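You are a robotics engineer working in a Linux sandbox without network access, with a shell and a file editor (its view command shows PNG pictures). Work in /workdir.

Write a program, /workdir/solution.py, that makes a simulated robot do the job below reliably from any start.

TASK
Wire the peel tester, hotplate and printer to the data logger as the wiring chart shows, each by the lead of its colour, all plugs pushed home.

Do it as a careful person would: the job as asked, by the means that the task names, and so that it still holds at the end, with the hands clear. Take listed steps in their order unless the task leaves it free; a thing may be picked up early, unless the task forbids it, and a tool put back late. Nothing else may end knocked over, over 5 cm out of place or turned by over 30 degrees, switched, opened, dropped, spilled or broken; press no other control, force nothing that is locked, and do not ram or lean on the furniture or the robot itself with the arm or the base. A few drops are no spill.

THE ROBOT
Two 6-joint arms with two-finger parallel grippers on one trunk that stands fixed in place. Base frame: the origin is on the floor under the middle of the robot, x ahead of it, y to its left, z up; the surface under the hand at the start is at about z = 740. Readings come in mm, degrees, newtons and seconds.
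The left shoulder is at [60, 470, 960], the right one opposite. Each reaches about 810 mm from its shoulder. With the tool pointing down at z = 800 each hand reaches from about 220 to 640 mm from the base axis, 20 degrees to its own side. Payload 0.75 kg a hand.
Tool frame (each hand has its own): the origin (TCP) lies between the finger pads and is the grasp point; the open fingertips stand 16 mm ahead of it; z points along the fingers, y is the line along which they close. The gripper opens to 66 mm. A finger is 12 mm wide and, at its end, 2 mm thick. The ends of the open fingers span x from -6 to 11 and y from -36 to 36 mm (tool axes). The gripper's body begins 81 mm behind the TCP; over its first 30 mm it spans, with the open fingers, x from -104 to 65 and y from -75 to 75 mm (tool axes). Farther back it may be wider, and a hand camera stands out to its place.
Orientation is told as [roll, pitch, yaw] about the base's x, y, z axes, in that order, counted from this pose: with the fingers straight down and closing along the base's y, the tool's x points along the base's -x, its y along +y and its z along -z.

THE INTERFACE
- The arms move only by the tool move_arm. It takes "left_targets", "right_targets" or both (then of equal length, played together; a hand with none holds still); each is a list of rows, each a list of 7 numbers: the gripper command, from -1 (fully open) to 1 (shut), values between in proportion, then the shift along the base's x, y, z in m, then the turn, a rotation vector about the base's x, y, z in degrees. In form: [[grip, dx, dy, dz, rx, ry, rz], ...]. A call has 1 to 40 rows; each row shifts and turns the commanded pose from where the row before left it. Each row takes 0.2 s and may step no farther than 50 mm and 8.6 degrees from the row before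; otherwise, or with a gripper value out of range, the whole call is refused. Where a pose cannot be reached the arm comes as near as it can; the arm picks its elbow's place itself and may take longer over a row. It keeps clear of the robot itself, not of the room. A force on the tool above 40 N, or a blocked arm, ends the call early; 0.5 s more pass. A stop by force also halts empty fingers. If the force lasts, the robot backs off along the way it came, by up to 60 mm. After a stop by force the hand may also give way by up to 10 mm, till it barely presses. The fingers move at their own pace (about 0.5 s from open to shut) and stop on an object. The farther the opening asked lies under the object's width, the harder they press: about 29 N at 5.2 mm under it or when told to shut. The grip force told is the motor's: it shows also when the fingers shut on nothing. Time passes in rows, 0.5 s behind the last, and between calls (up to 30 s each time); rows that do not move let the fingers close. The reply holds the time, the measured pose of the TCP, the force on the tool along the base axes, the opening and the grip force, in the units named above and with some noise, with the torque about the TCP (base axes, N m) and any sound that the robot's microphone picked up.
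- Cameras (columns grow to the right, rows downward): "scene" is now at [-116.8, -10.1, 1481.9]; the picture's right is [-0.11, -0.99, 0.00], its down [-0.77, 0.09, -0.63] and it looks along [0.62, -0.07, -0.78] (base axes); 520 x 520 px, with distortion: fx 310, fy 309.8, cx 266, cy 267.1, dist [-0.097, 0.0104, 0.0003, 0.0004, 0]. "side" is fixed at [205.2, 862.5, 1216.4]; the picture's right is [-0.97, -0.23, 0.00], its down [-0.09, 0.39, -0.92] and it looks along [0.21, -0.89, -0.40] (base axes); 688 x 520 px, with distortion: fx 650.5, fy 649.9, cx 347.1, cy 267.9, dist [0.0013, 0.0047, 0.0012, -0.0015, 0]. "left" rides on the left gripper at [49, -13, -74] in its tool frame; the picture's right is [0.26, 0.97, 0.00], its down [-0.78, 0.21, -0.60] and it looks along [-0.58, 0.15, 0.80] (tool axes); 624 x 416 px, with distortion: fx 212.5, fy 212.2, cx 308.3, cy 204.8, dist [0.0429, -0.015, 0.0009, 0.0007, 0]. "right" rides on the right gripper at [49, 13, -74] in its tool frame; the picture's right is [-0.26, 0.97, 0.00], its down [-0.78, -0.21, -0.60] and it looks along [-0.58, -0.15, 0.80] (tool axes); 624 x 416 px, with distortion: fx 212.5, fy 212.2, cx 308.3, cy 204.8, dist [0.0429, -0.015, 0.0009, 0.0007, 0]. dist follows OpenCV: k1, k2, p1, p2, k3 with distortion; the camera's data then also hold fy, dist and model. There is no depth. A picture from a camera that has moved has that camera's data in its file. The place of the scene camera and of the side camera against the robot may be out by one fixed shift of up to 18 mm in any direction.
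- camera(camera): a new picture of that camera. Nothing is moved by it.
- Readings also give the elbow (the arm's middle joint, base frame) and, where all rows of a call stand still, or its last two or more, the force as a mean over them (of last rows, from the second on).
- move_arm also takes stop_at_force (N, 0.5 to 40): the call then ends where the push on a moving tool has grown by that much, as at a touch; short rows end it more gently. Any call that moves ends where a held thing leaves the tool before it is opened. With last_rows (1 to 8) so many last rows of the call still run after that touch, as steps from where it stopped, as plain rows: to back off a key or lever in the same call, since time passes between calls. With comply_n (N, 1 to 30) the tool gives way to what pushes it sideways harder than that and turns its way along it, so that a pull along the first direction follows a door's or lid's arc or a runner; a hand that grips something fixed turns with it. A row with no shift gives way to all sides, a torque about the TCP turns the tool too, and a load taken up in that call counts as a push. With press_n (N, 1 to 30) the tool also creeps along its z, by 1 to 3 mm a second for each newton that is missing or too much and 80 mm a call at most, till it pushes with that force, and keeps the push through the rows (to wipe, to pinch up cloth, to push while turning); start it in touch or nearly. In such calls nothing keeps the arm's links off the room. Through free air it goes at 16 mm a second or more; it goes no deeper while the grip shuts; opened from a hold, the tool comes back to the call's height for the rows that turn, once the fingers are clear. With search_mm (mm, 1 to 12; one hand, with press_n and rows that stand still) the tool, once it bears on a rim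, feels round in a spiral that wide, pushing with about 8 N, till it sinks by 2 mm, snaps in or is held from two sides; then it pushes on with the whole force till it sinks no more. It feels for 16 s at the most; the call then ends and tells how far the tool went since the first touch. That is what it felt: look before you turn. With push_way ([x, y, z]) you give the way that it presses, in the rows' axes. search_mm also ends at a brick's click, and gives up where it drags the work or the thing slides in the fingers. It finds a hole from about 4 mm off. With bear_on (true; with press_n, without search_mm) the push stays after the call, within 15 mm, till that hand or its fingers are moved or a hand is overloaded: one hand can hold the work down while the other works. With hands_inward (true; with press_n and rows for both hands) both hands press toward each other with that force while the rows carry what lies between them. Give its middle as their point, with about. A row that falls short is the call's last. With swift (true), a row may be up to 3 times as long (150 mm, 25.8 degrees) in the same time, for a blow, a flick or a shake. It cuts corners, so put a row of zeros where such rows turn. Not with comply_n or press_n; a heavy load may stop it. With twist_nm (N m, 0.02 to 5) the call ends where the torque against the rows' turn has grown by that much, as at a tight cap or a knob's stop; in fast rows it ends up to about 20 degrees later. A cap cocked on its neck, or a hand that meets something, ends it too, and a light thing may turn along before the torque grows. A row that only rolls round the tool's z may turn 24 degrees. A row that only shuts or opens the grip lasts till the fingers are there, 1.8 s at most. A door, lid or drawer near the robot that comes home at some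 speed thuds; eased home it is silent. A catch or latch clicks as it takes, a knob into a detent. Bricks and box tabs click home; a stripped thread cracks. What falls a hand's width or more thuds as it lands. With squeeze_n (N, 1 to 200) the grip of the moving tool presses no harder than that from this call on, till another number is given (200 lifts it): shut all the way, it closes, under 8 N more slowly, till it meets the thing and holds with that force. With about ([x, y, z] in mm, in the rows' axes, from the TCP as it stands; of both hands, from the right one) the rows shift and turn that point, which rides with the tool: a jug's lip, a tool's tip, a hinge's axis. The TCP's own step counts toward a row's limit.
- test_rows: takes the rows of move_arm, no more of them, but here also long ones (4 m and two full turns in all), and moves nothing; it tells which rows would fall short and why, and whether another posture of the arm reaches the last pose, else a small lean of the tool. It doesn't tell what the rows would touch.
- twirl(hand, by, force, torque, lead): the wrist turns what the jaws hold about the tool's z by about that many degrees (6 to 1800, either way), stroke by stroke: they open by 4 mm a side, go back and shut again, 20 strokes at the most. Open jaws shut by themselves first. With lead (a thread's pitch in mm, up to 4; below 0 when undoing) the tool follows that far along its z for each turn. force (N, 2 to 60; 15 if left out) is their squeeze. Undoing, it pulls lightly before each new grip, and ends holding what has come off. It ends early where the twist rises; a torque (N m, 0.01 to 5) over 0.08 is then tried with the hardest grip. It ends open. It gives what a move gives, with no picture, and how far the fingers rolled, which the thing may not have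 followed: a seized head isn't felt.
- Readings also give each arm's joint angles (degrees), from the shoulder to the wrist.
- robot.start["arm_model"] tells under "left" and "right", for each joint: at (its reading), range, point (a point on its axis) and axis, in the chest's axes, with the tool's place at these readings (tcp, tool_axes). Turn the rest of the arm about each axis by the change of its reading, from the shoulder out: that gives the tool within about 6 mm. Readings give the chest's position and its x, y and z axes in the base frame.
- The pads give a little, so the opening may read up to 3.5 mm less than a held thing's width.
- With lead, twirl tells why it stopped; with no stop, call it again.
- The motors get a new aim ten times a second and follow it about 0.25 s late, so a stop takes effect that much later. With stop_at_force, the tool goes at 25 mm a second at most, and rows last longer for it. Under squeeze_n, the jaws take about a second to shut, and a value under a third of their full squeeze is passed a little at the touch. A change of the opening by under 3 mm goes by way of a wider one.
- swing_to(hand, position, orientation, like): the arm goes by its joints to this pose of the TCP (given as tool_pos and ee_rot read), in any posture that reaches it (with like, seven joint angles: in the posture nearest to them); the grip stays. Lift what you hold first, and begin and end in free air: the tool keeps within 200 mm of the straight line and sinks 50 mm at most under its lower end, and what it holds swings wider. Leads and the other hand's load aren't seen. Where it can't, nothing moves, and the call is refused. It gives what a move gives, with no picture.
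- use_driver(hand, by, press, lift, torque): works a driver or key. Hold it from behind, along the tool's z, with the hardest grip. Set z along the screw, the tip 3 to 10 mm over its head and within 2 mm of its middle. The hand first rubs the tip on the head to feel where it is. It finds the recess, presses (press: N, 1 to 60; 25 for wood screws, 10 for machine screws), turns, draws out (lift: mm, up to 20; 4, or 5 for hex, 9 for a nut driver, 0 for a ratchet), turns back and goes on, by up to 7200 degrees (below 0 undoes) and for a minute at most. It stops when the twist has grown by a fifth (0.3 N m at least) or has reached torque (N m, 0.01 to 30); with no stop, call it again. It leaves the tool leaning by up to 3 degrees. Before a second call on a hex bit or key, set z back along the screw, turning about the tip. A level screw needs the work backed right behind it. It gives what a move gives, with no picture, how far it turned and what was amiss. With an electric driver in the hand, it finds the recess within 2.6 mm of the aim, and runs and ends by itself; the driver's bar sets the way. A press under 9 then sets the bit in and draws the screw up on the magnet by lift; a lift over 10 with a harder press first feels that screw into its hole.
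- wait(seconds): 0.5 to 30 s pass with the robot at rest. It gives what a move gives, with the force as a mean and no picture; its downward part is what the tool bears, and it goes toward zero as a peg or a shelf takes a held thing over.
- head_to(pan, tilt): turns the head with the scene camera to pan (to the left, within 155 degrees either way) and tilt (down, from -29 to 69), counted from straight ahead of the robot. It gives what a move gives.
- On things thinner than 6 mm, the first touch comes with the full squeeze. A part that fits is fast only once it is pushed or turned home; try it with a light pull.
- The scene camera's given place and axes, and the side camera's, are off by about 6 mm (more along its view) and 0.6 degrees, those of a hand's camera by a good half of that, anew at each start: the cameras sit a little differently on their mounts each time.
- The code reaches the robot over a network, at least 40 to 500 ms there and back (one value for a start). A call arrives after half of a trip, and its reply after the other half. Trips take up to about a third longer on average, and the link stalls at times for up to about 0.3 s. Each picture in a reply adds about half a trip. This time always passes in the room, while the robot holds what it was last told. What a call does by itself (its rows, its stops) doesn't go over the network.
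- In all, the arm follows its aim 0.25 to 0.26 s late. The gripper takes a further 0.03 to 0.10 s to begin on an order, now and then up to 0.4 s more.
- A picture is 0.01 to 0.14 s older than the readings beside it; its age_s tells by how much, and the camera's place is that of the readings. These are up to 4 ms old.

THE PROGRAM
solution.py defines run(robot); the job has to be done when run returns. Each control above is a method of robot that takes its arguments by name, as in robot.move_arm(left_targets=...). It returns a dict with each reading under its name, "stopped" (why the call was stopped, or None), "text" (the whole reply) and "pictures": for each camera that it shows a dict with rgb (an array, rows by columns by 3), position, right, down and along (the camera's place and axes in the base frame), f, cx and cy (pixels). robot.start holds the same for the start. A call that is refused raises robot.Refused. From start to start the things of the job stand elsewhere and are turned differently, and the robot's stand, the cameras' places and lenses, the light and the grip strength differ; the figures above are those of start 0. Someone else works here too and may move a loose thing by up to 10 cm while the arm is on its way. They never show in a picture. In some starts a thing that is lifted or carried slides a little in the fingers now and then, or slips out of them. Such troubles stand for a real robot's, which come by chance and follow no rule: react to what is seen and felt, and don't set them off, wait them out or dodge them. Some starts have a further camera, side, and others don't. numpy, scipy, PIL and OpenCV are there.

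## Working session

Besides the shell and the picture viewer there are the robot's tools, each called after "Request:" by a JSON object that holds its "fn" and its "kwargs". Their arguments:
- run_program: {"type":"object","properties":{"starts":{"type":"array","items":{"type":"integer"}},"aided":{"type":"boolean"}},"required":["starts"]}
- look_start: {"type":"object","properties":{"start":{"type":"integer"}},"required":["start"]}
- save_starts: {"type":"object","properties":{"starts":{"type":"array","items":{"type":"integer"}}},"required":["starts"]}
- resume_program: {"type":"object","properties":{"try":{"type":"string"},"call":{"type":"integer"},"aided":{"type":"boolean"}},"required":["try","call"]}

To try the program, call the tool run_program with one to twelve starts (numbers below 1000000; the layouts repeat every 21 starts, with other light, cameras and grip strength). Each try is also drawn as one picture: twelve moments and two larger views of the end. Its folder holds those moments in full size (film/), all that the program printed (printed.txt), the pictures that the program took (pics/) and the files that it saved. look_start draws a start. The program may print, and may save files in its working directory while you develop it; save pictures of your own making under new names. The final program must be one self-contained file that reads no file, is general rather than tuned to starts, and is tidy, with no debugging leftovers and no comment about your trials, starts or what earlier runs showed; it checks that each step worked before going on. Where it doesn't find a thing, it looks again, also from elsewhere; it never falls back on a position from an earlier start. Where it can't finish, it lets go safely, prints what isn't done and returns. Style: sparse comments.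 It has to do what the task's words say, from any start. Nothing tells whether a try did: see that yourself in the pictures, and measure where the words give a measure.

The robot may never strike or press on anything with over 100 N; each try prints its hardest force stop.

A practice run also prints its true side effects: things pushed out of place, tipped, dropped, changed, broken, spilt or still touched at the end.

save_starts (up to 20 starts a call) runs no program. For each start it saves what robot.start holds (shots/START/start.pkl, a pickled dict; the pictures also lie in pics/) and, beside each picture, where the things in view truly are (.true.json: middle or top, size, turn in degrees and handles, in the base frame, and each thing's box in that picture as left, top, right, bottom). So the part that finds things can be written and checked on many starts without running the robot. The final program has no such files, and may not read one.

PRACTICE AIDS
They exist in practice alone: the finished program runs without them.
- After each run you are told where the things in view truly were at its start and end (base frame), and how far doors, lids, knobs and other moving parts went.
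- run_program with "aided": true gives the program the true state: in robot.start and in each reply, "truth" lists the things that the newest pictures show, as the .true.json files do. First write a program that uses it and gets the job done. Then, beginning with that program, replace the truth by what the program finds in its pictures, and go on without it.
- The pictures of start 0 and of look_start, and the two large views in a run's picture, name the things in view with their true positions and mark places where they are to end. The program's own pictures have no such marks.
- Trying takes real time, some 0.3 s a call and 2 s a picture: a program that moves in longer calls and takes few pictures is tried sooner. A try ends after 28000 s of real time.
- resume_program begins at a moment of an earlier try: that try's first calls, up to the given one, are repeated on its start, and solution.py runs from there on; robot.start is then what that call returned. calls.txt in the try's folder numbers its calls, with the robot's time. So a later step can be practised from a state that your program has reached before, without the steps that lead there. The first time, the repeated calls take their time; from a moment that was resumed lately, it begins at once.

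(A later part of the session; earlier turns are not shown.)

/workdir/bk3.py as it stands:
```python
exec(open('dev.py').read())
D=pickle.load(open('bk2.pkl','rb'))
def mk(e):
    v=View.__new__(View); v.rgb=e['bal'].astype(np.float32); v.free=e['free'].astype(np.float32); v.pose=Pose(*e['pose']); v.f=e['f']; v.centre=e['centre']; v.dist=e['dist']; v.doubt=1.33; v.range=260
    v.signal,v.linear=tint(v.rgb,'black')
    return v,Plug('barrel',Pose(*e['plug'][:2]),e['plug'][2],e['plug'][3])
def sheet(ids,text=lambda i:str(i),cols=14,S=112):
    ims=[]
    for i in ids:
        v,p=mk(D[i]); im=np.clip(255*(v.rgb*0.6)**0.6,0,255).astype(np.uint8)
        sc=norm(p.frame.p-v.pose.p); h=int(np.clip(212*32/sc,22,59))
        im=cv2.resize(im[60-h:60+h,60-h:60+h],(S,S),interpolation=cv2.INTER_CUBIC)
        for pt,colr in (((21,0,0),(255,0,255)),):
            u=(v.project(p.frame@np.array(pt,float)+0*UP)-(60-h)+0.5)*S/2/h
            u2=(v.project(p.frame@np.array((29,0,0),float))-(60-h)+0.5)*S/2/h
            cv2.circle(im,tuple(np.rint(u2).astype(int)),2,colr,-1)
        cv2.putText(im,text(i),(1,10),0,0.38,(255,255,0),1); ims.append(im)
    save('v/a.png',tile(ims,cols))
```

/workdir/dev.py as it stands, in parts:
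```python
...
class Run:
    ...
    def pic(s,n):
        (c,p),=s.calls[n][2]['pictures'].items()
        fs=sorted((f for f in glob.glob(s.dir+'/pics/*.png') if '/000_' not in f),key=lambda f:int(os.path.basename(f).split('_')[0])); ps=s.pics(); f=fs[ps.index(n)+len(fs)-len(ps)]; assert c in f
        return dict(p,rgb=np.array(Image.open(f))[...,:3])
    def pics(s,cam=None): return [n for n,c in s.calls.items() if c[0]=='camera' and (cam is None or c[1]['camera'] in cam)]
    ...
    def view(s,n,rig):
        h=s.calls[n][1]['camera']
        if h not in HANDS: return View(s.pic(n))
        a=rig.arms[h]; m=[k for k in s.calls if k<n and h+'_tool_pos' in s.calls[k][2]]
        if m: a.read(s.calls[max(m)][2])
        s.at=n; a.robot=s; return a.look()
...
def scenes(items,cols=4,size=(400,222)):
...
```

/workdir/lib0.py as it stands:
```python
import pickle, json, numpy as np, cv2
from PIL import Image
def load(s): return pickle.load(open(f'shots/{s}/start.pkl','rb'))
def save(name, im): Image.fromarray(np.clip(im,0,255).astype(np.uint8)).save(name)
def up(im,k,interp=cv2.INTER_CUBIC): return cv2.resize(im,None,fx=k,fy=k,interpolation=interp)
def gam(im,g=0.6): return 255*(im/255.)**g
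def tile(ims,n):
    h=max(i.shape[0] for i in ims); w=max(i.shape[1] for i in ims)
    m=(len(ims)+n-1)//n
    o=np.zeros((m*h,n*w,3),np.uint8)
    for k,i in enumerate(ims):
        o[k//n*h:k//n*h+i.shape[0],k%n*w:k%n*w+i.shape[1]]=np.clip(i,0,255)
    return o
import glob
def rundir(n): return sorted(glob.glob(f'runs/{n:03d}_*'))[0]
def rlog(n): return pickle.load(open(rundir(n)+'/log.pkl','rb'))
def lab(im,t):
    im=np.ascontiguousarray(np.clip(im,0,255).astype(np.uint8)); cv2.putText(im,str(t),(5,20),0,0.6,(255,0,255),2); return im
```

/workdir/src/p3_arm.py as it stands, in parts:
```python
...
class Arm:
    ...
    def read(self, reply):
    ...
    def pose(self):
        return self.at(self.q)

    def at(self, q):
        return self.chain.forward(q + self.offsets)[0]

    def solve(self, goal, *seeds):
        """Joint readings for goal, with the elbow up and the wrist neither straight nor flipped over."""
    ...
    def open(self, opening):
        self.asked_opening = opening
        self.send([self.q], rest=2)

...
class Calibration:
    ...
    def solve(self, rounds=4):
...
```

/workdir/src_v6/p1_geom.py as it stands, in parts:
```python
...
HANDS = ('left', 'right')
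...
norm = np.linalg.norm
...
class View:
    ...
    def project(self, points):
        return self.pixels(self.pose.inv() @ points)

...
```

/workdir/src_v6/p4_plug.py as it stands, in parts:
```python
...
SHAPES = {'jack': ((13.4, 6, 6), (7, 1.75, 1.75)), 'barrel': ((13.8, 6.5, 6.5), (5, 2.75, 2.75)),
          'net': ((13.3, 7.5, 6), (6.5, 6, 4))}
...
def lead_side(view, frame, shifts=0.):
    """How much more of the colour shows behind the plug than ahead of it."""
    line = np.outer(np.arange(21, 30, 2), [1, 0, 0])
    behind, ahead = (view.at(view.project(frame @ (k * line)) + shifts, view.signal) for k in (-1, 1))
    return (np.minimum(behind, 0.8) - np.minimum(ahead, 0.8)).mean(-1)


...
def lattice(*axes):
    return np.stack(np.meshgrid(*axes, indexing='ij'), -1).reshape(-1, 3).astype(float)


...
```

View /workdir/v/a.png

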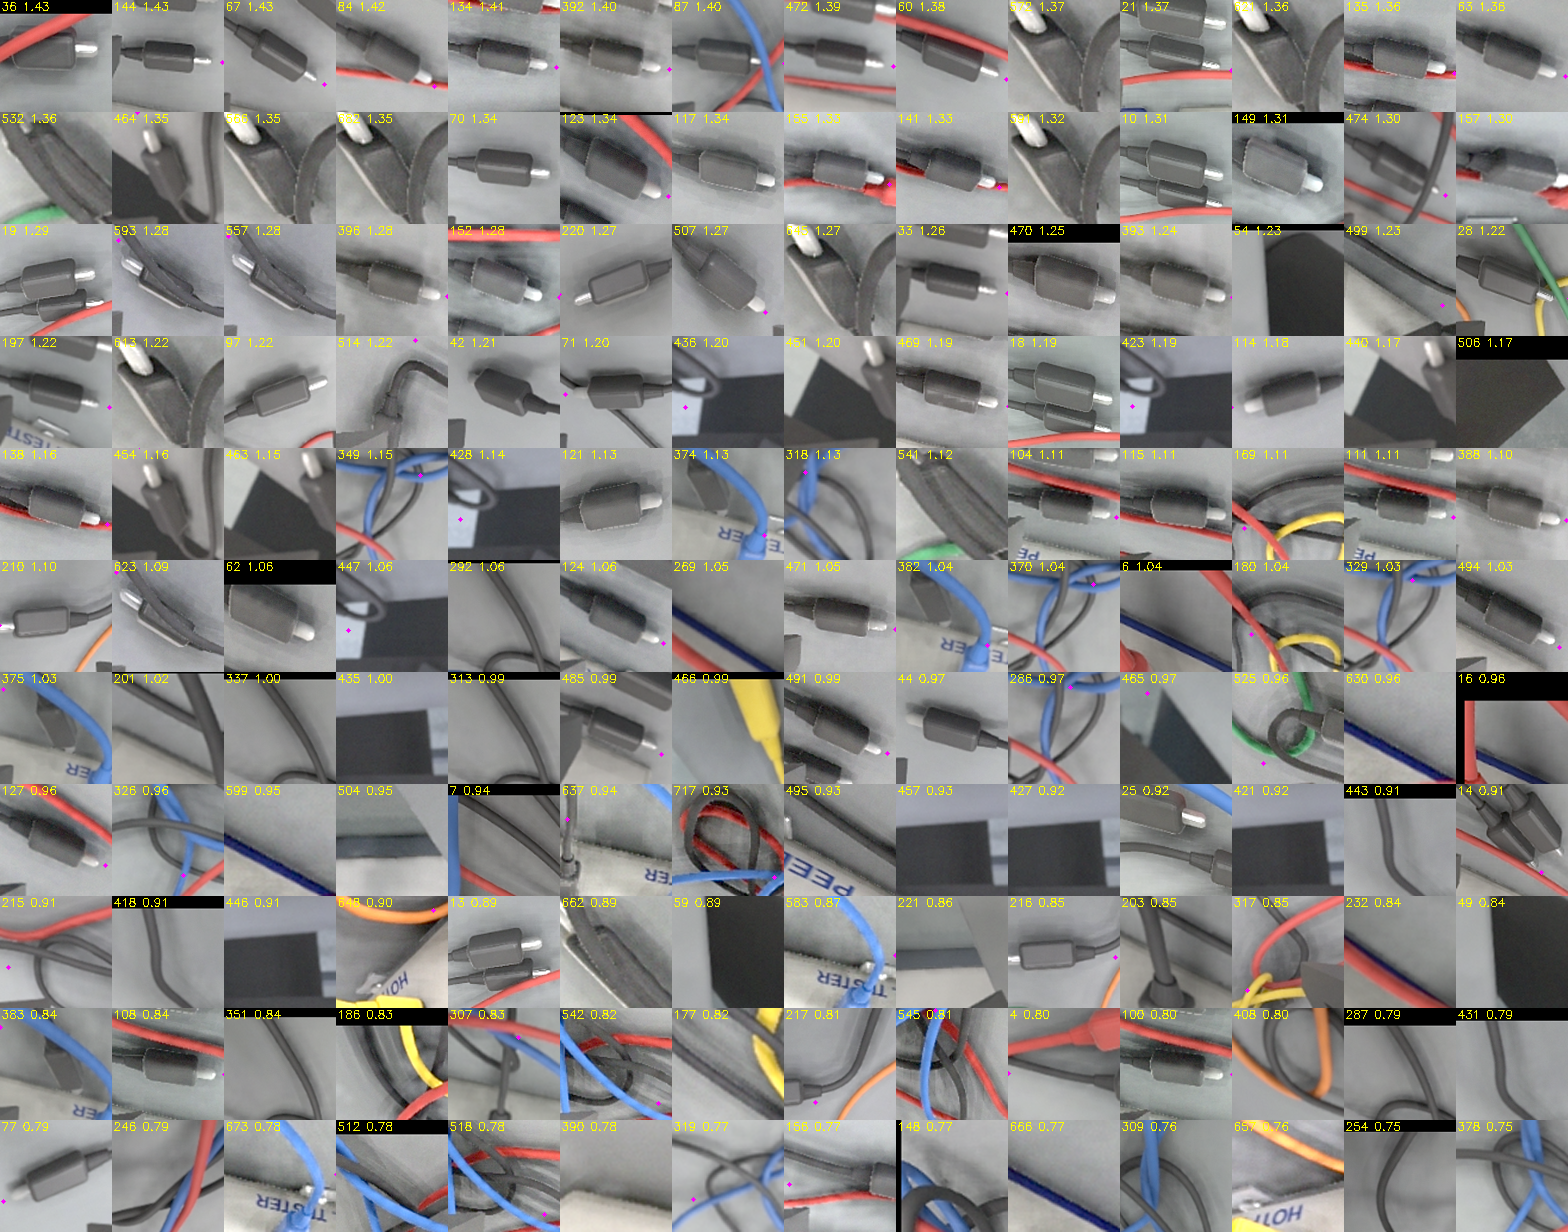

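```bash
cd /workdir && cat > bk5.py <<'EOF'
exec(open('bk3.py').read())
def glint(view,plug):
    body,tip=SHAPES[plug.kind]
    line=plug.frame@lattice(body[0]+tip[0]+np.array([-2,0,2]),(0,),(0,))
    across=np.cross(plug.frame.R[:,0],line[1]-view.pose.p); across/=norm(across)+1e-9
    shifts=np.arange(-8,8.1,1)
    grey=view.rgb.min(-1); best=-9
    for dx in (-2,0,2):
        prof=view.at(view.project(line[None]+dx*plug.frame.R[:,0]+shifts[:,None,None]*across),grey).mean(1)
        for k in range(6,11): best=max(best,np.log((prof[k]+0.1)/(max(prof[k-6:k-3].min(),prof[k+4:k+7].min())+0.1)))
    return best
def bodyf(v,p):
    uv=v.project(p.frame@lattice(range(-11,12,2),(-3.5,0,3.5),(-3,0,3)))
    rgb=v.at(uv); L=np.log(rgb.max(-1)+0.03); sig=v.at(uv,v.signal)
    sat=(rgb.max(-1)-rgb.min(-1))/(rgb.max(-1)+0.1)
    return [np.mean(sig>0.4),np.percentile(sig,15),np.median(sig),np.subtract(*np.percentile(L,[85,15])),np.percentile(sat,90),np.mean(np.abs(L-np.median(L))<0.2),np.mean((np.abs(sig-np.median(sig))<0.2))]
F=np.array([[p.share,glint(v,p)]+bodyf(v,p) for v,p in map(mk,D)])
EOF
python3 -c "
exec(open('bk5.py').read())
np.save('bkF.npy',F)
sc=F[:,0]+0.8*np.clip(F[:,1],0,0.6)+0.7*(F[:,8]+F[:,2]-2)
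o=np.argsort(-sc); print(np.round(sc[o[::30]],2))
sheet(o[84:238],lambda i:'%d %.2f %.1f'%(i,sc[i],F[i,1]))"
```

```text
[ 1.4   1.23  1.06  0.94  0.84  0.72  0.6   0.5   0.43  0.35  0.31  0.27  0.24  0.21  0.17  0.14  0.1   0.06  0.02 -0.01 -0.05 -0.09 -0.16 -0.25 -0.37]
```

View /workdir/v/a.png

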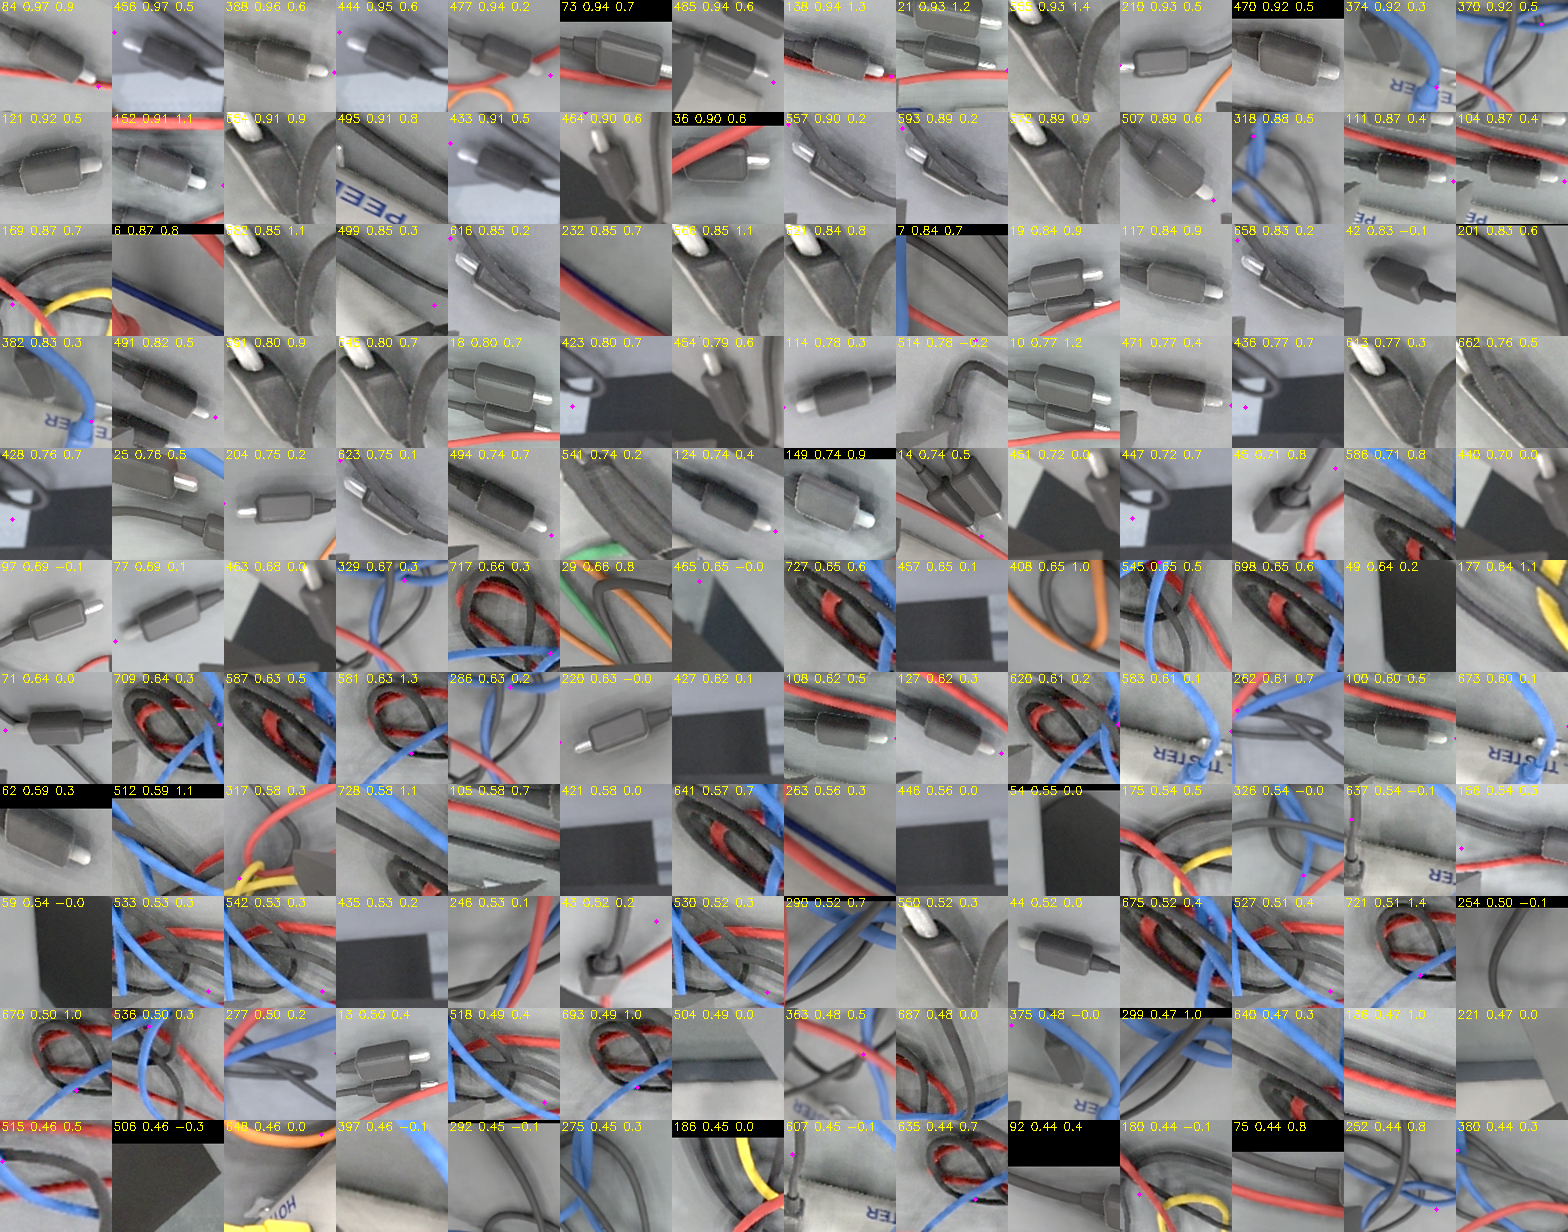

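```bash
cd /workdir && cat > bk6.py <<'EOF'
exec(open('bk5.py').read())
T=set([474,477,480,482,484,489,104,131,22,224,24,141,60,194,471,396,84,491,135,123,97,124,208,470,28,121,112,127,5,544,574,393,485,593,708,494,138,557,14,106,204,152,155,613,388,108,658,456,220,406,616,623,100,210,420,444,62,81,79,36,144,67,134,392,87,472,572,21,611,63,464,566,602,70,117,591,10,149,157,19,507,645,33,197,42,71,469,18,114,454,115,111,44,13,77,73,433,550,555,654])
sc=F[:,0]+0.8*np.clip(F[:,1],0,0.6)+0.7*(F[:,8]+F[:,2]-2)
T|=set(np.argsort(-sc)[:84].tolist()); T-={349,370,526,529,532,541,626,662}
y=np.array([i in T for i in range(len(D))],float)
def more(v,p):
    body,tip=SHAPES[p.kind]
    grey=v.rgb.min(-1)
    uv=v.project(p.frame@lattice(np.arange(14,25,1.),np.arange(-4,4.1,1),(-2,0,2))); g=v.at(uv,grey)
    buv=v.project(p.frame@lattice(range(-11,12,2),(-4,-2,0,2,4),(-4,0,4)))
    lg=cv2.GaussianBlur(np.log(v.rgb.max(-1)+0.05),(0,0),0.8); gx,gy=cv2.Sobel(lg,-1,1,0)/8,cv2.Sobel(lg,-1,0,1)/8
    gr=v.at(buv,np.hypot(gx,gy))
    th=cv2.morphologyEx(grey,cv2.MORPH_TOPHAT,np.ones((13,13),np.uint8))
    ring=v.at(v.project(p.frame@lattice(range(-10,11,4),(-13,13),(-5,))),v.signal)
    ahead=v.at(v.project(p.frame@lattice((18,21,24),(-7,7),(-3,))),v.signal)
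    return [np.log(np.percentile(g,90)+0.05),np.percentile(v.at(uv,th),90),np.mean(gr),np.percentile(gr,80),np.mean(np.minimum(ring,1)),np.mean(np.minimum(ahead,1)),lead_side(v,p.frame),norm(p.frame.p-v.pose.p)/100,abs(p.frame.p[2]-746.5),np.mean(v.at(buv,v.free))]
G=np.c_[F,np.array([more(*mk(e)) for e in D])]; G[:,1]=np.clip(G[:,1],0,0.7)
names='share glint fill sig15 sigmed spreadL sat90 evenL evenS tipabs tiptop grad grad80 ring ahead leadside dist dz free'.split()
def fit(ix):
    X=np.c_[np.ones(len(G)),G[:,ix]]; w=np.zeros(X.shape[1]); s=np.r_[1,X[:,1:].std(0)]
    for _ in range(30):
        p=1/(1+np.exp(-X@w)); w+=np.linalg.solve((X.T*p*(1-p))@X+0.3*np.diag(s**2)*np.r_[0,np.ones(len(ix))],X.T@(y-p)-0.3*s**2*w*np.r_[0,np.ones(len(ix))])
    z=X@w; return np.sum(np.log1p(np.exp(-z*(2*y-1)))),w,z
ix=[0]
for _ in range(6):
    k=min((k for k in range(G.shape[1]) if k not in ix),key=lambda k:fit(ix+[k])[0]); ix.append(k); L,w,z=fit(ix); print([names[i] for i in ix],round(L,1),np.round(w,2),'err',np.sum((z>0)&(y==0)),np.sum((z<0)&(y==1)))
print(fit([0])[0],y.sum())
EOF
python3 -c "
exec(open('bk6.py').read())
L,w,z=fit(ix[:5])
a=[i for i in np.argsort(-z) if y[i]==0][:28]; b=[i for i in np.argsort(z) if y[i]==1][:28]
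sheet(a+b,lambda i:'%d %.1f'%(i,z[i]))"
```

```text
['share', 'tipabs'] 97.9 [-6.95  9.14  6.96] err 10 25
['share', 'tipabs', 'dist'] 77.6 [-0.43 10.67  7.58 -4.62] err 7 23
['share', 'tipabs', 'dist', 'tiptop'] 67.8 [ 0.83 10.09  4.62 -6.38  5.27] err 5 16
['share', 'tipabs', 'dist', 'tiptop', 'sigmed'] 65.1 [-1.03  9.87  4.11 -6.46  5.15  2.49] err 5 15
['share', 'tipabs', 'dist', 'tiptop', 'sigmed', 'evenS'] 64.6 [-1.37  9.6   3.89 -6.53  5.03  2.35  1.23] err 5 15
['share', 'tipabs', 'dist', 'tiptop', 'sigmed', 'evenS', 'grad'] 60.9 [-3.7   9.88  4.83 -7.47  4.46  2.41  4.19 23.65] err 5 14
178.3552400311258 142.0
```

View /workdir/v/a.png

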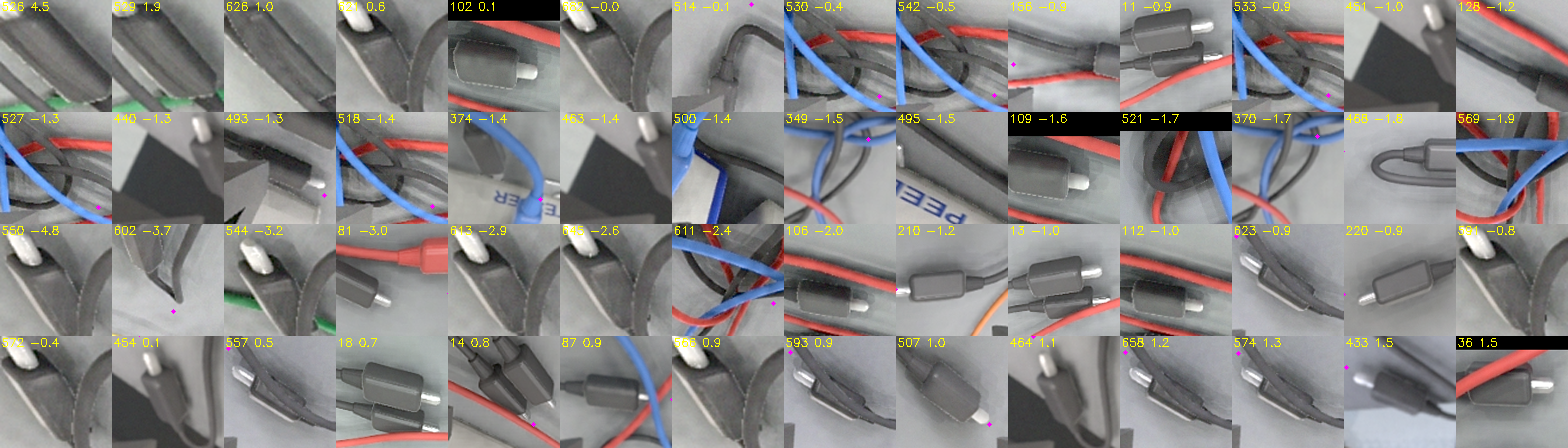

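```bash
cd /workdir && ./lg 026_start187 | awk -F'[][]' '$2>=262 && $2<=458' | grep -v "shove\|slip\|socket" | cut -c1-170 | grep -v "push"; python3 -c "
exec(open('dev.py').read())
scenes([('026_start187',[212,264,288,301,386,411,429,440,460]),('026_start173',[84,104,124,147,178,243,745])],4,(392,218))"
```

```text
[262] checkpoint black ['OUT 1']
[266] plugs [494. 386. 747.] [([497.7, 384.5, 746.7], [-2., -4., 90.], 0.76)), ([509.3, 327. , 746.1], [ 0., -3., -68.], 0.59)), ([494. , 348.3, 746. ], [ -2., -1., -94.]
[268] plugs [519. 139. 747.] [([514.2, 195.7, 746.7], [ 4., -5., 100.], 0.73)), ([524.2, 137.7, 746.8], [ 0., -1., -58.], 0.48)), ([511.9, 99.2, 745.9], [ 3., -3., 135.],
[270] plugs [469. 112. 747.] [([504.4, 101.9, 746.3], [-0., 3., -0.], 0.51)), ([435.5, 127.4, 746. ], [ -1., -2., -56.], 0.38)), ([509.4, 118.8, 745.7], [ -3., 5., 113.],
[270] way left OUT 1 [497.67 384.48 746.73] [-24. -22. 5.]
[272] above [498.93 384.14 745.59] [-0.03 -2.72 -0. ] 0.72 0.79
[274] above [498.81 383.9 745.8 ] [ 0.52 -2.79 0.01] 0.66 1.00
[274] room 0 [0. 0.] 7 7
[277] down [ 1.11 -0.09 -1.57] 27.00 2.29 [-2.2 0.9 2.7]
[281] hold 13.80 [ 0.23 0.29 16.02] [-0.12 0.29 -0. 0.06 -0.08 0.06] 0.20 0.53
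[282] put down [339.1 -16.43 746.5 ] 0.00 None
[286] checkpoint black ['OUT 1']
[290] plugs [414. 201. 747.] [([403.5, 133.5, 747.2], [ -6., 2., 154.], 0.43)), ([375.2, 156.8, 747. ], [ 1., -1., -158.], 0.35))]
[293] plugs [339. -16. 746.] [([219.4, -55.1, 746.4], [0., 0., 2.], 0.66)), ([320.9, 7.9, 746.5], [ 2., 1., 120.], 0.57)), ([218.5, 15.3, 747.1], [-0., 1., 26.], 0.47)), 
[296] plugs [417. 115. 747.] [([420.8, 114.1, 746.5], [ -2., 2., -125.], 0.52)), ([435.4, 129.4, 747.4], [ 0., -3., -89.], 0.39)), ([515.4, 200.5, 745.3], [ 8., -4., 116.
[296] way None None [219.42 -55.13 746.44] None
[299] drag [81.]
[299] TROUBLE the black lead is out of reach
[299] checkpoint black ['OUT 1']
[303] plugs [414. 201. 747.] [([375.1, 157.1, 747.3], [ 0., -1., -157.], 0.33))]
[305] plugs [407. 117. 747.] [([416.6, 119.3, 747.9], [-4., -4., 8.], 0.56)), ([337.8, 141.1, 746.3], [-1., 1., 36.], 0.37))]
[307] plugs [416. 161. 747.] [([374.2, 156.4, 746.4], [ 3., -9., -157.], 0.48)), ([430. , 138.7, 745.6], [ 2., -3., 70.], 0.38)), ([416.9, 198. , 746.2], [-6., -3., 61.],
[309] plugs [312. 25. 747.] [([320.5, 1.5, 746.1], [ -2., -2., 137.], 0.89)), ([419.2, 197.1, 745.6], [ -1., -7., -121.], 0.76)), ([394.7, 122.7, 746.6], [ -2., 2., 114.]
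[309] way left OUT 1 [419.18 197.09 745.57] [ 0. -22. 0.]
[311] above [412.21 195.02 749. ] [11.13 -6.77 0.66] 0.36 0.66
[311] room 704 [0.35 0.1 ] 7 3.50
[311] way right OUT 1 [320.46 1.55 746.09] [ 0. -22. 0.]
[314] above [320.28 0.02 744.62] [-2.23 4.83 0.09] 0.29 0.84
[314] room 0 [0. 0.] 7 7
[316] down [-0.75 0.83 0.52] 27.00 0.00 [-4. -5.9 2.7]
[318] hold 12.20 [-1.25 0. 12.84] [0. 0. 0. 0. 0. 0.] 0.00 0.90
[321] checkpoint insert OUT 1
[377] TROUBLE the black plug did not go into OUT 1
[378] put down [377.83 64.18 746.5 ] 0.00 None
[384] checkpoint black ['OUT 1']
[388] plugs [400. 169. 747.] [([393. , 122.3, 747. ], [ -1., -2., -31.], 0.48)), ([398.3, 162.9, 748.4], [ 3., 1., 28.], 0.47)), ([364.1, 19.7, 746.7], [ -2., 4., 121.], 
[390] plugs [378. 64. 746.] [([401.3, 116. , 746.6], [ -3., 2., -136.], 0.43)), ([510.7, 114.6, 746.6], [ 2., 3., -106.], 0.41)), ([380.7, 17.7, 745.5], [ 8., -1., 96.], 
[392] plugs [416. 147. 747.] [([397.1, 124.4, 746.8], [ -2., -2., -24.], 0.43)), ([360.2, 298.1, 746.8], [ 1., 2., 152.], 0.27))]
[394] plugs [367. 18. 747.] [([399.5, 18.3, 746.6], [ 4., 1., 42.], 0.65)), ([233.4, -18.3, 746.4], [ 1., -0., -31.], 0.21))]
[394] way right OUT 1 [399.55 18.28 746.6 ] [ 0. -22. 0.]
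[397] above [399.26 18.01 747.81] [ 5.37 -3.39 0.16] 0.60 0.88
[397] room 896 [0.12 0. ] 7 7
[400] drag [43.]
[406] down [-3.93 2.04 -0.5 ] 20.00 0.40 [ 0.6 -2.3 6.9]
[407] pinch 0 6.00 0.00
[407] TROUBLE the fingers did not get the black lead alone
[409] checkpoint black ['OUT 1']
[413] plugs [402. 171. 747.] [([377.1, 29.8, 745.6], [ -8., -8., 178.], 1), ([399.5, 161. , 746.2], [-3., -3., 32.], 0.54)), ([399. , 120.6, 747.2], [ 1., 0., -141.], 0.5
[413] way right OUT 1 [377.14 29.78 745.58] [-18. -22. 3.]
[416] above [376.73 29.26 745.48] [-12.53 2.63 0.29] 0.50 1.00
[416] room 32 [0.07 0. ] 7 7
[419] down [-0.01 -0.05 -0.6 ] 27.00 1.87 [-2.2 -2.6 1. ]
[422] wide 16.50
[425] TROUBLE the fingers are 16.4 mm apart, not on a plug
[427] checkpoint black ['OUT 1']
[431] plugs [402. 171. 747.] [([377.4, 22.4, 745.6], [ -5., -9., 164.], 1), ([396.7, 159.5, 746.2], [-4., -0., 25.], 0.63)), ([349.1, 127.2, 746.2], [ -0., -2., -135.], 0
[431] way right OUT 1 [377.39 22.4 745.63] [-12. -22. 2.]
[434] above [376.34 22.11 746.36] [-12.55 0.68 0.08] 0.69 1.00
[434] room 16 [0. 0.01] 7 7
[436] down [ -3.65 -2.31 -10.98] 27.00 4.29 [-5. -5.9 10. ]
[436] TROUBLE something is in the way of the fingers
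[438] checkpoint black ['OUT 1']
[442] plugs [400. 171. 747.] [([377.9, 11.9, 745.9], [ -0., -2., 174.], 0.61)), ([395.9, 159.7, 746.8], [-3., -2., 30.], 0.6)), ([349.3, 127.5, 746.5], [ 1., -1., -135.],
[444] plugs [416. 147. 747.] [([407.7, 137.4, 746.3], [-2., 4., 75.], 0.45)), ([389.5, 320.2, 746.3], [ -0., 2., 152.], 0.33)), ([386.7, 111.2, 746.6], [ -0., -1., -71.],
[446] plugs [383. 126. 747.] [([398.5, 171. , 746.4], [ -4., -1., -122.], 0.68)), ([402.1, 127.4, 746.9], [ 0., 2., -114.], 0.67)), ([388.8, 121. , 748.3], [ 2., 2., -49.
[446] way left OUT 1 [402.11 127.41 746.92] [ 0. -43. 0.]
[448] above [400.86 127.55 747.27] [-4.06 1.49 0.05] 0.37 0.58
[448] TROUBLE no black plug lies there now
[448] checkpoint black ['OUT 1']
[452] plugs [402. 171. 747.] [([378.2, 12.5, 746.3], [ 0., -1., 174.], 0.66)), ([398.5, 161.7, 747. ], [ 1., -0., 32.], 0.63)), ([385.8, 124. , 747. ], [ 2., -4., -69.], 
[454] plugs [353. 128. 747.] [([368.7, 23.5, 748.2], [ -3., -0., 170.], 0.81))]
[456] plugs [416. 147. 747.] [([398.3, 170.5, 745.9], [ -10., 3., -122.], 0.66)), ([401.4, 121.6, 747. ], [ -2., -1., -130.], 0.52)), ([374.7, 150.5, 747.7], [ 1., 4., -1
[456] way left OUT 1 [398.28 170.48 745.86] [ 0. -43. 0.]
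[458] above [403.55 168.31 747.77] [-7.4 -2.08 -0.13] 0.20 0.92
[458] TROUBLE no black plug lies there now
[458] checkpoint orange ['OUT 2', 'HEATER']
```

View /workdir/v/a.png

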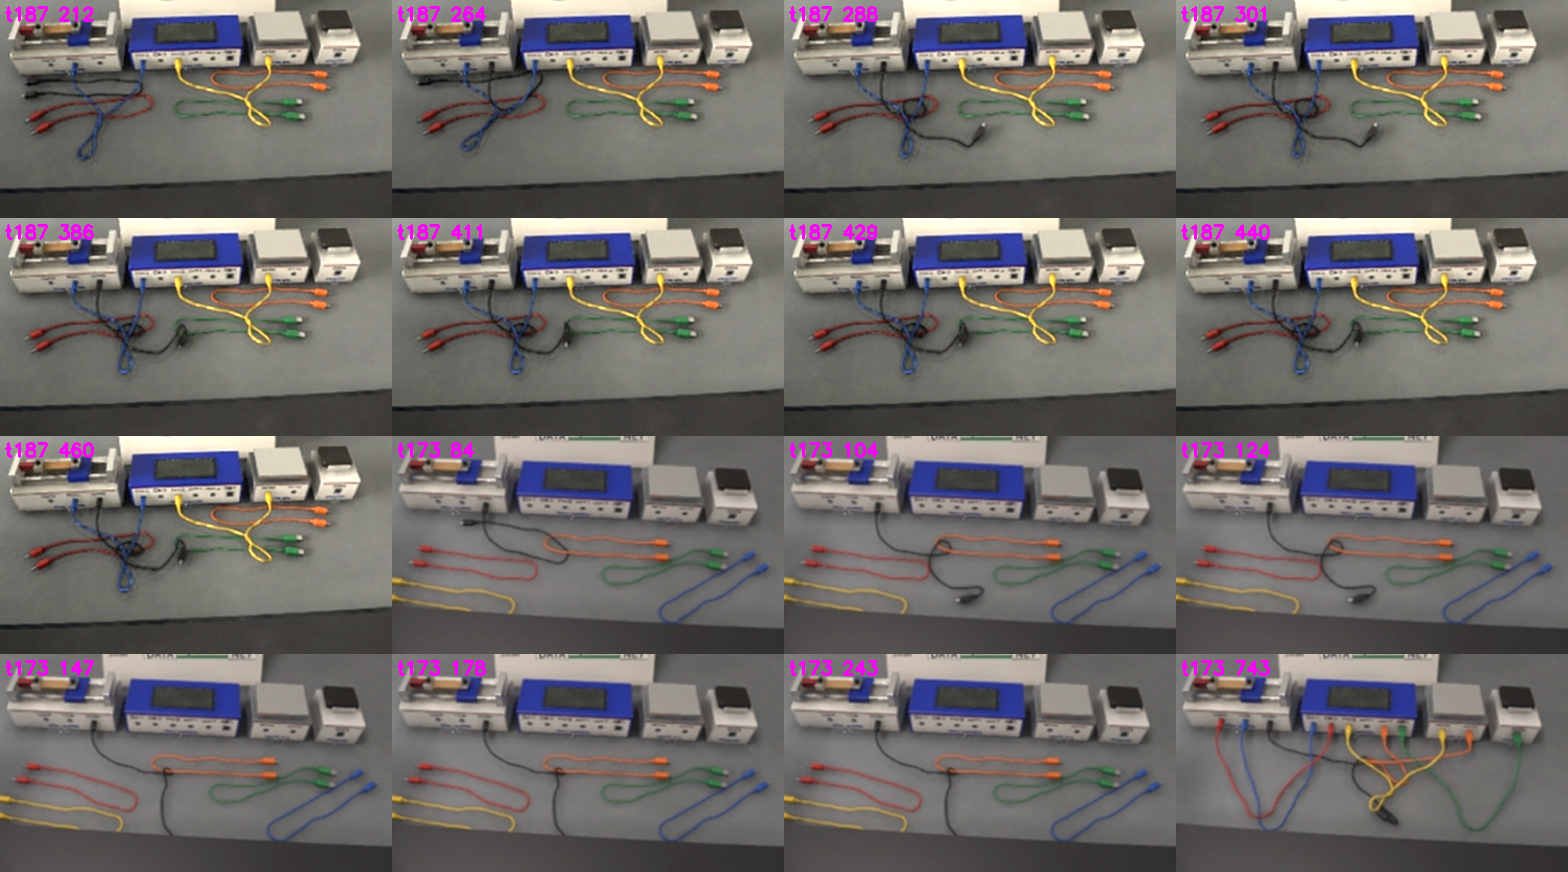

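```bash
cd /workdir && ./lg 026_start173 | awk -F'[][]' '$2>=44 && $2<=160' | grep  "put\|LOGGER\|way\|pinch" | cut -c1-170; grep -h "put down" runs/02[456]*/log.txt | awk '{print $4}' | tr -d '[' | sort -n | head -20 | tr '\n' ' '; grep -h "DATA LOGGER \[" runs/02[456]*/log.txt | awk '{print $4}' | tr '\n' ' '; echo;  ./lg 026_start180 | awk -F'[][]' '$2>=466 && $2<=660' | grep -v "shove\|slip\|socket\|push" | cut -c1-150 | head -42; python3 -c "
exec(open('dev.py').read())
r=Run('026_start180'); print([n for n in r.pics(HANDS) if 466<n<640])
r=Run('026_start172'); print([n for n in r.pics(HANDS) if 281<n<413])"
```

```text
[51] DATA LOGGER [486.82 51.96 775.65] -0.38
[54] way left MOTOR [412.11 338.85 744.51] [ 0. -15. 0.]
[86] way left None [450.87 304.05 744.87] [ 23. 25. 175.]
[98] put down [292.4 33.43 746.5 ] 90.00 None
[110] way right OUT 1 [259.59 38.53 746.78] [ 0. -22. 0.]
[130] way left OUT 1 [371.79 117.27 747.04] [ 0. -22. 0.]
[140] pinch 0 0.00 2.60
[141] put down [332.4 33.19 746.5 ] -45.00 None
[156] way left None [200.65 69.82 747.88] [ -40. 37. -166.]
                    [532.34 [542.78 [538.75 [532.48 [535.51 [541.02 [485.63 [531.67 [533.67 [536.19 [536.61 [ [538.73 [538.54 [484.73 [537.58 [537.65 [531.84 [532.38 [486.82 [536.72 [537.59 [542.72 [533.23 
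[466] checkpoint green ['NET']
[470] plugs [ 398. -140. 747.] [([ 399.9, -136.6, 747. ], [ 2., 1., -149.], 0.63))]
[472] plugs [465. -73. 747.] []
[474] plugs [465. -29. 747.] [([ 398.9, -135.5, 748.8], [ 5., -7., -148.], 0.55)), ([465.6, -87.3, 744.7], [ -1., -3., -108.], 0.1))]
[474] way right NET [ 399.87 -136.59 746.98] [ 6. -22. -1.]
[476] above [ 400.03 -137.36 747.83] [-2.74 6.58 0.16] 0.94 1.00
[478] above [ 400.35 -137.33 748.38] [-3.16 6.54 0.18] 0.96 1.00
[478] room 16 [0.1 0.62] 7 0.50
[480] drag [14. 25. 44. 47. 34. 65. 83. 70. 39. 38. 52. 39. 25. 26. 23. 16. 18.]
[486] down [-1.08 0.66 -2.42] 20.00 0.40 [-4.8 -3.5 18.8]
[487] pinch 0 -1.00 15.00
[487] TROUBLE the fingers did not get the green lead alone
[491] checkpoint green ['NET']
[496] plugs [ 400. -138. 747.] [([ 400.9, -138.1, 747.9], [ -3., -9., -149.], 0.91))]
[496] way right NET [ 400.85 -138.07 747.85] [ 18. -22. -3.]
[499] above [ 402.23 -139.43 747.4 ] [ 0.33 4.8 -0.01] 0.94 1.00
[499] room 0 [0.13 0.01] 7 7
[502] down [-1.99 0.37 0.34] 29.00 0.43 [-0.9 -0.5 3.1]
[504] hold 15.30 [-1.61 0.28 15.05] [-0.61 0.28 0.74 -0.92 -1.37 -0.88] 0.90 1.00
[507] checkpoint insert NET
[541] checkpoint insert NET
[572] TROUBLE the green plug did not go into NET
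[573] put down [428.49 -33.73 746. ] 0.00 None
[579] checkpoint green ['NET']
[583] plugs [427. -48. 747.] [([429.1, -41.6, 748.2], [ 8., 2., -43.], 0.81)), ([413.7, -30.1, 747.4], [ -1., 8., 168.], 0.33))]
[583] way right NET [429.06 -41.56 748.25] [ 0. -22. 0.]
[585] above [430.39 -43.67 751.89] [-0.18 1.8 0. ] 0.16 0.52
[585] room 0 [0. 0.39] 7 5
[587] down [-0.4 -1.89 -9.71] 27.00 0.00 [-6.8 -7.2 10.6]
[587] TROUBLE something is in the way of the fingers
[589] checkpoint green ['NET']
[593] plugs [427. -50. 747.] [([430.1, -45.5, 747.8], [ 9., 1., -38.], 0.85)), ([414.4, -37.5, 747.4], [ -6., 4., 173.], 0.34))]
[595] plugs [471. -49. 747.] [([435.2, -50.8, 747.1], [ 3., -8., 156.], 0.63)), ([476.6, -52.5, 745.5], [ 0., 3., -118.], 0.25))]
[597] plugs [459. -51. 747.] [([431.5, -52.7, 748.8], [ 8., 4., -14.], 0.9)), ([412.7, -53.2, 746.4], [ -1., 7., -166.], 0.47)), ([466.7, -43.5, 745. 
[597] way right NET [431.47 -52.67 748.75] [ 0. -29. 0.]
[599] above [432.38 -51.68 750.98] [ 9.55 11.01 -0.92] 0.66 0.99
[599] room 784 [0. 0.43] 7 2
[601] drag [18. 28. 42.]
[607] down [-1.13 -1.11 -4.19] 20.00 0.40 [-3. -4. 18.5]
[608] pinch 0 -3.00 10.30
[608] TROUBLE the fingers did not get the green lead alone
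[610] checkpoint green ['NET']
[470, 472, 474, 476, 478, 480, 482, 496, 499, 504, 507, 541, 583, 585, 593, 595, 597, 599, 601, 603, 614, 616, 618, 620, 631, 633, 635]
[285, 287, 294, 300, 302, 308, 314, 316, 318, 329, 331, 333, 345, 348, 352, 354, 356, 367, 370, 373, 375, 386, 388, 391, 402, 404, 406]
```

```bash
cd /workdir && python3 -c "
exec(open('dev.py').read())
ims=[]
for run,ns in (('026_start180',(470,478,482,541,585,599,603,618)),('026_start172',(287,294,318,333,356,375,391,406))):
    r=Run(run)
    for n in ns: ims.append(lab(cv2.resize(r.pic(n)['rgb'][0:300,110:510],(392,294),interpolation=cv2.INTER_AREA),'%s %d'%(run[-3:],n)))
save('v/a.png',tile(ims,4))"; ./lg 026_start172 | awk -F'[][]' '$2>=281 && $2<=413' | grep -v "shove\|slip\|socket\|push\|plugs\|checkp" | cut -c1-130; ./lg 026_start180 | awk -F'[][]' '$2>=505 && $2<=573' | cut -c1-130
```

```text
[285] way right OUT 2 [ 490.5 -255.63 746.07] [ 24. -22. -5.]
[287] above [ 491.38 -255.7 746.39] [ 2.94 0.99 -0.03] 1 1.00
[287] room 32 [0. 0.] 7 7
[290] down [-1.42 -0.22 -0.18] 27.00 2.20 [-2.9 -1.8 5.1]
[294] hold 14.00 [ 0.89 -0.26 18.56] [-0.11 -0.26 -0.75 -0.81 -0.04 -0.3 ] 0.72 1.00
[294] TROUBLE the fingers have no good hold of a orange plug
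[300] way right OUT 2 [ 491.92 -255.88 746.68] [ 24. -22. -5.]
[302] above [ 492.93 -255.87 746.27] [ 3.91 1.27 -0.04] 1 1.00
[302] room 0 [0. 0.] 7 7
[304] down [ 0.91 -0.95 -1.26] 27.00 2.32 [-2.6 -1.7 2.4]
[308] hold 14.30 [ 0.07 -0.12 18.55] [ 0. -0.12 -0.86 -0.1 0.16 -0.38] 0.66 1.00
[308] TROUBLE the fingers have no good hold of a orange plug
[314] way right OUT 2 [ 495.95 -254.66 746.85] [ 24. -22. -5.]
[316] drag [10. 15. 16. 19. 14. 14. 16. 11.]
[320] down [-0.64 -0.89 -0.4 ] 20.00 1.18 [-2.7 -2. 1.9]
[323] pinch 0 0.00 12.00
[323] TROUBLE the fingers did not get the orange lead alone
[329] way right OUT 2 [ 496.06 -256.85 746.58] [ 24. -22. -5.]
[331] drag [15. 26. 47. 55. 30. 10. 15. 15. 8.]
[335] down [-0.91 0.04 -0.69] 20.00 0.40 [-0.2 0.3 2.5]
[336] pinch 8 -7.00 2.60
[337] put down [277.99 -10.33 746.5 ] -90.00 None
[345] way left OUT 2 [324.15 -59.08 746. ] [ 0. -22. 0.]
[348] above [321.79 -57.93 748.1 ] [-2.85 23.35 0.59] 1 0.99
[352] above [321.87 -58.75 748.21] [-1.56 24.25 0.34] 0.99 1.00
[352] room 0 [0.68 0.01] 0.50 7
[354] drag [ 9. 4. 2. 19. 63. 73. 44. 18. 9. 9. 10. 11. 12. 13.]
[359] down [ 0.37 0.85 -1.87] 20.00 0.40 [-2.6 -2.8 10.6]
[360] pinch 2 0.00 0.00
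[360] TROUBLE the fingers did not get the orange lead alone
[367] way left OUT 2 [324.08 -61.79 746.55] [ 0. -22. 0.]
[370] above [322.65 -61.14 747.67] [-1.08 18.78 0.18] 1 1.00
[370] room 136 [0.42 0.14] 7 7
[373] drag [10. 10. 8. 23. 62. 88. 61. 24. 8. 9. 10. 12. 13. 13.]
[378] down [-0.81 0.66 -2.07] 20.00 0.40 [-1.3 -3.1 7. ]
[379] pinch 2 0.00 0.10
[379] TROUBLE the fingers did not get the orange lead alone
[386] way left OUT 2 [324.69 -64.3 747.04] [ 0. -22. 0.]
[388] drag [11. 16. 14. 23. 50. 87. 68. 27. 9. 9. 10. 11.]
[395] down [ 0.88 2.32 -0.17] 20.00 0.40 [ 0.4 -0.2 1.1]
[396] pinch 9 0.00 0.00
[396] TROUBLE the fingers did not get the orange lead alone
[402] way left OUT 2 [323.97 -65.92 747.29] [ 0. -22. 0.]
[404] drag [11. 10. 14. 19. 48. 78. 73. 30. 17. 15. 16.]
[408] down [0.23 0.35 1.07] 20.00 0.40 [-0.4 -3. 3.8]
[409] pinch 1 -10.00 1.10
[409] TROUBLE the fingers did not get the orange lead alone
[507] slip? [-1.6 -1.48] [-0.59 -0.36 0.95] 0.74
[507] socket 5 [ 0. -0.12 -0.16]
[507] checkpoint insert NET
[516] shove 4 False 2.93 8.00 [-18.1 -5.3 3.5]
[517] push right NET 0 False [-4.16 2.36 0.7 ] [-1.62 4.43 -0.82] 0 68.86 15.20
[526] shove 4 False 2.12 8.00 [-11.4 -1.8 2.9]
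[527] push right NET 1 False [-3.52 2.05 1.87] [-1.69 4.68 0.75] 0 69.21 15.20
[537] shove 5 False 3.07 8.00 [-13.7 -2.7 2.3]
[538] push right NET 2 False [-4.56 2.46 -0.43] [-1.73 5.1 -2.11] 0 69.23 15.10
[541] slip? [-0.65 -1.2 ] [-0.72 0.09 -0.13] 0.85
[541] socket 5 [-0.12 -0.28 0.03]
[541] checkpoint insert NET
[551] shove 5 False 6.28 8.00 [-14.7 -6.3 2.1]
[552] push right NET 3 False [-4.16 -0.09 0.3 ] [0.58 0.4 0.44] 0 68.44 15.10
[570] shove 13 False 13.20 28.00 [-29. -13.8 1.5]
[571] push right NET 4 False [-4.45 0.28 2.91] [8.55 0.49 1.25] 0 65.84 15.10
[572] TROUBLE the green plug did not go into NET
[573] put down [428.49 -33.73 746. ] 0.00 None
```

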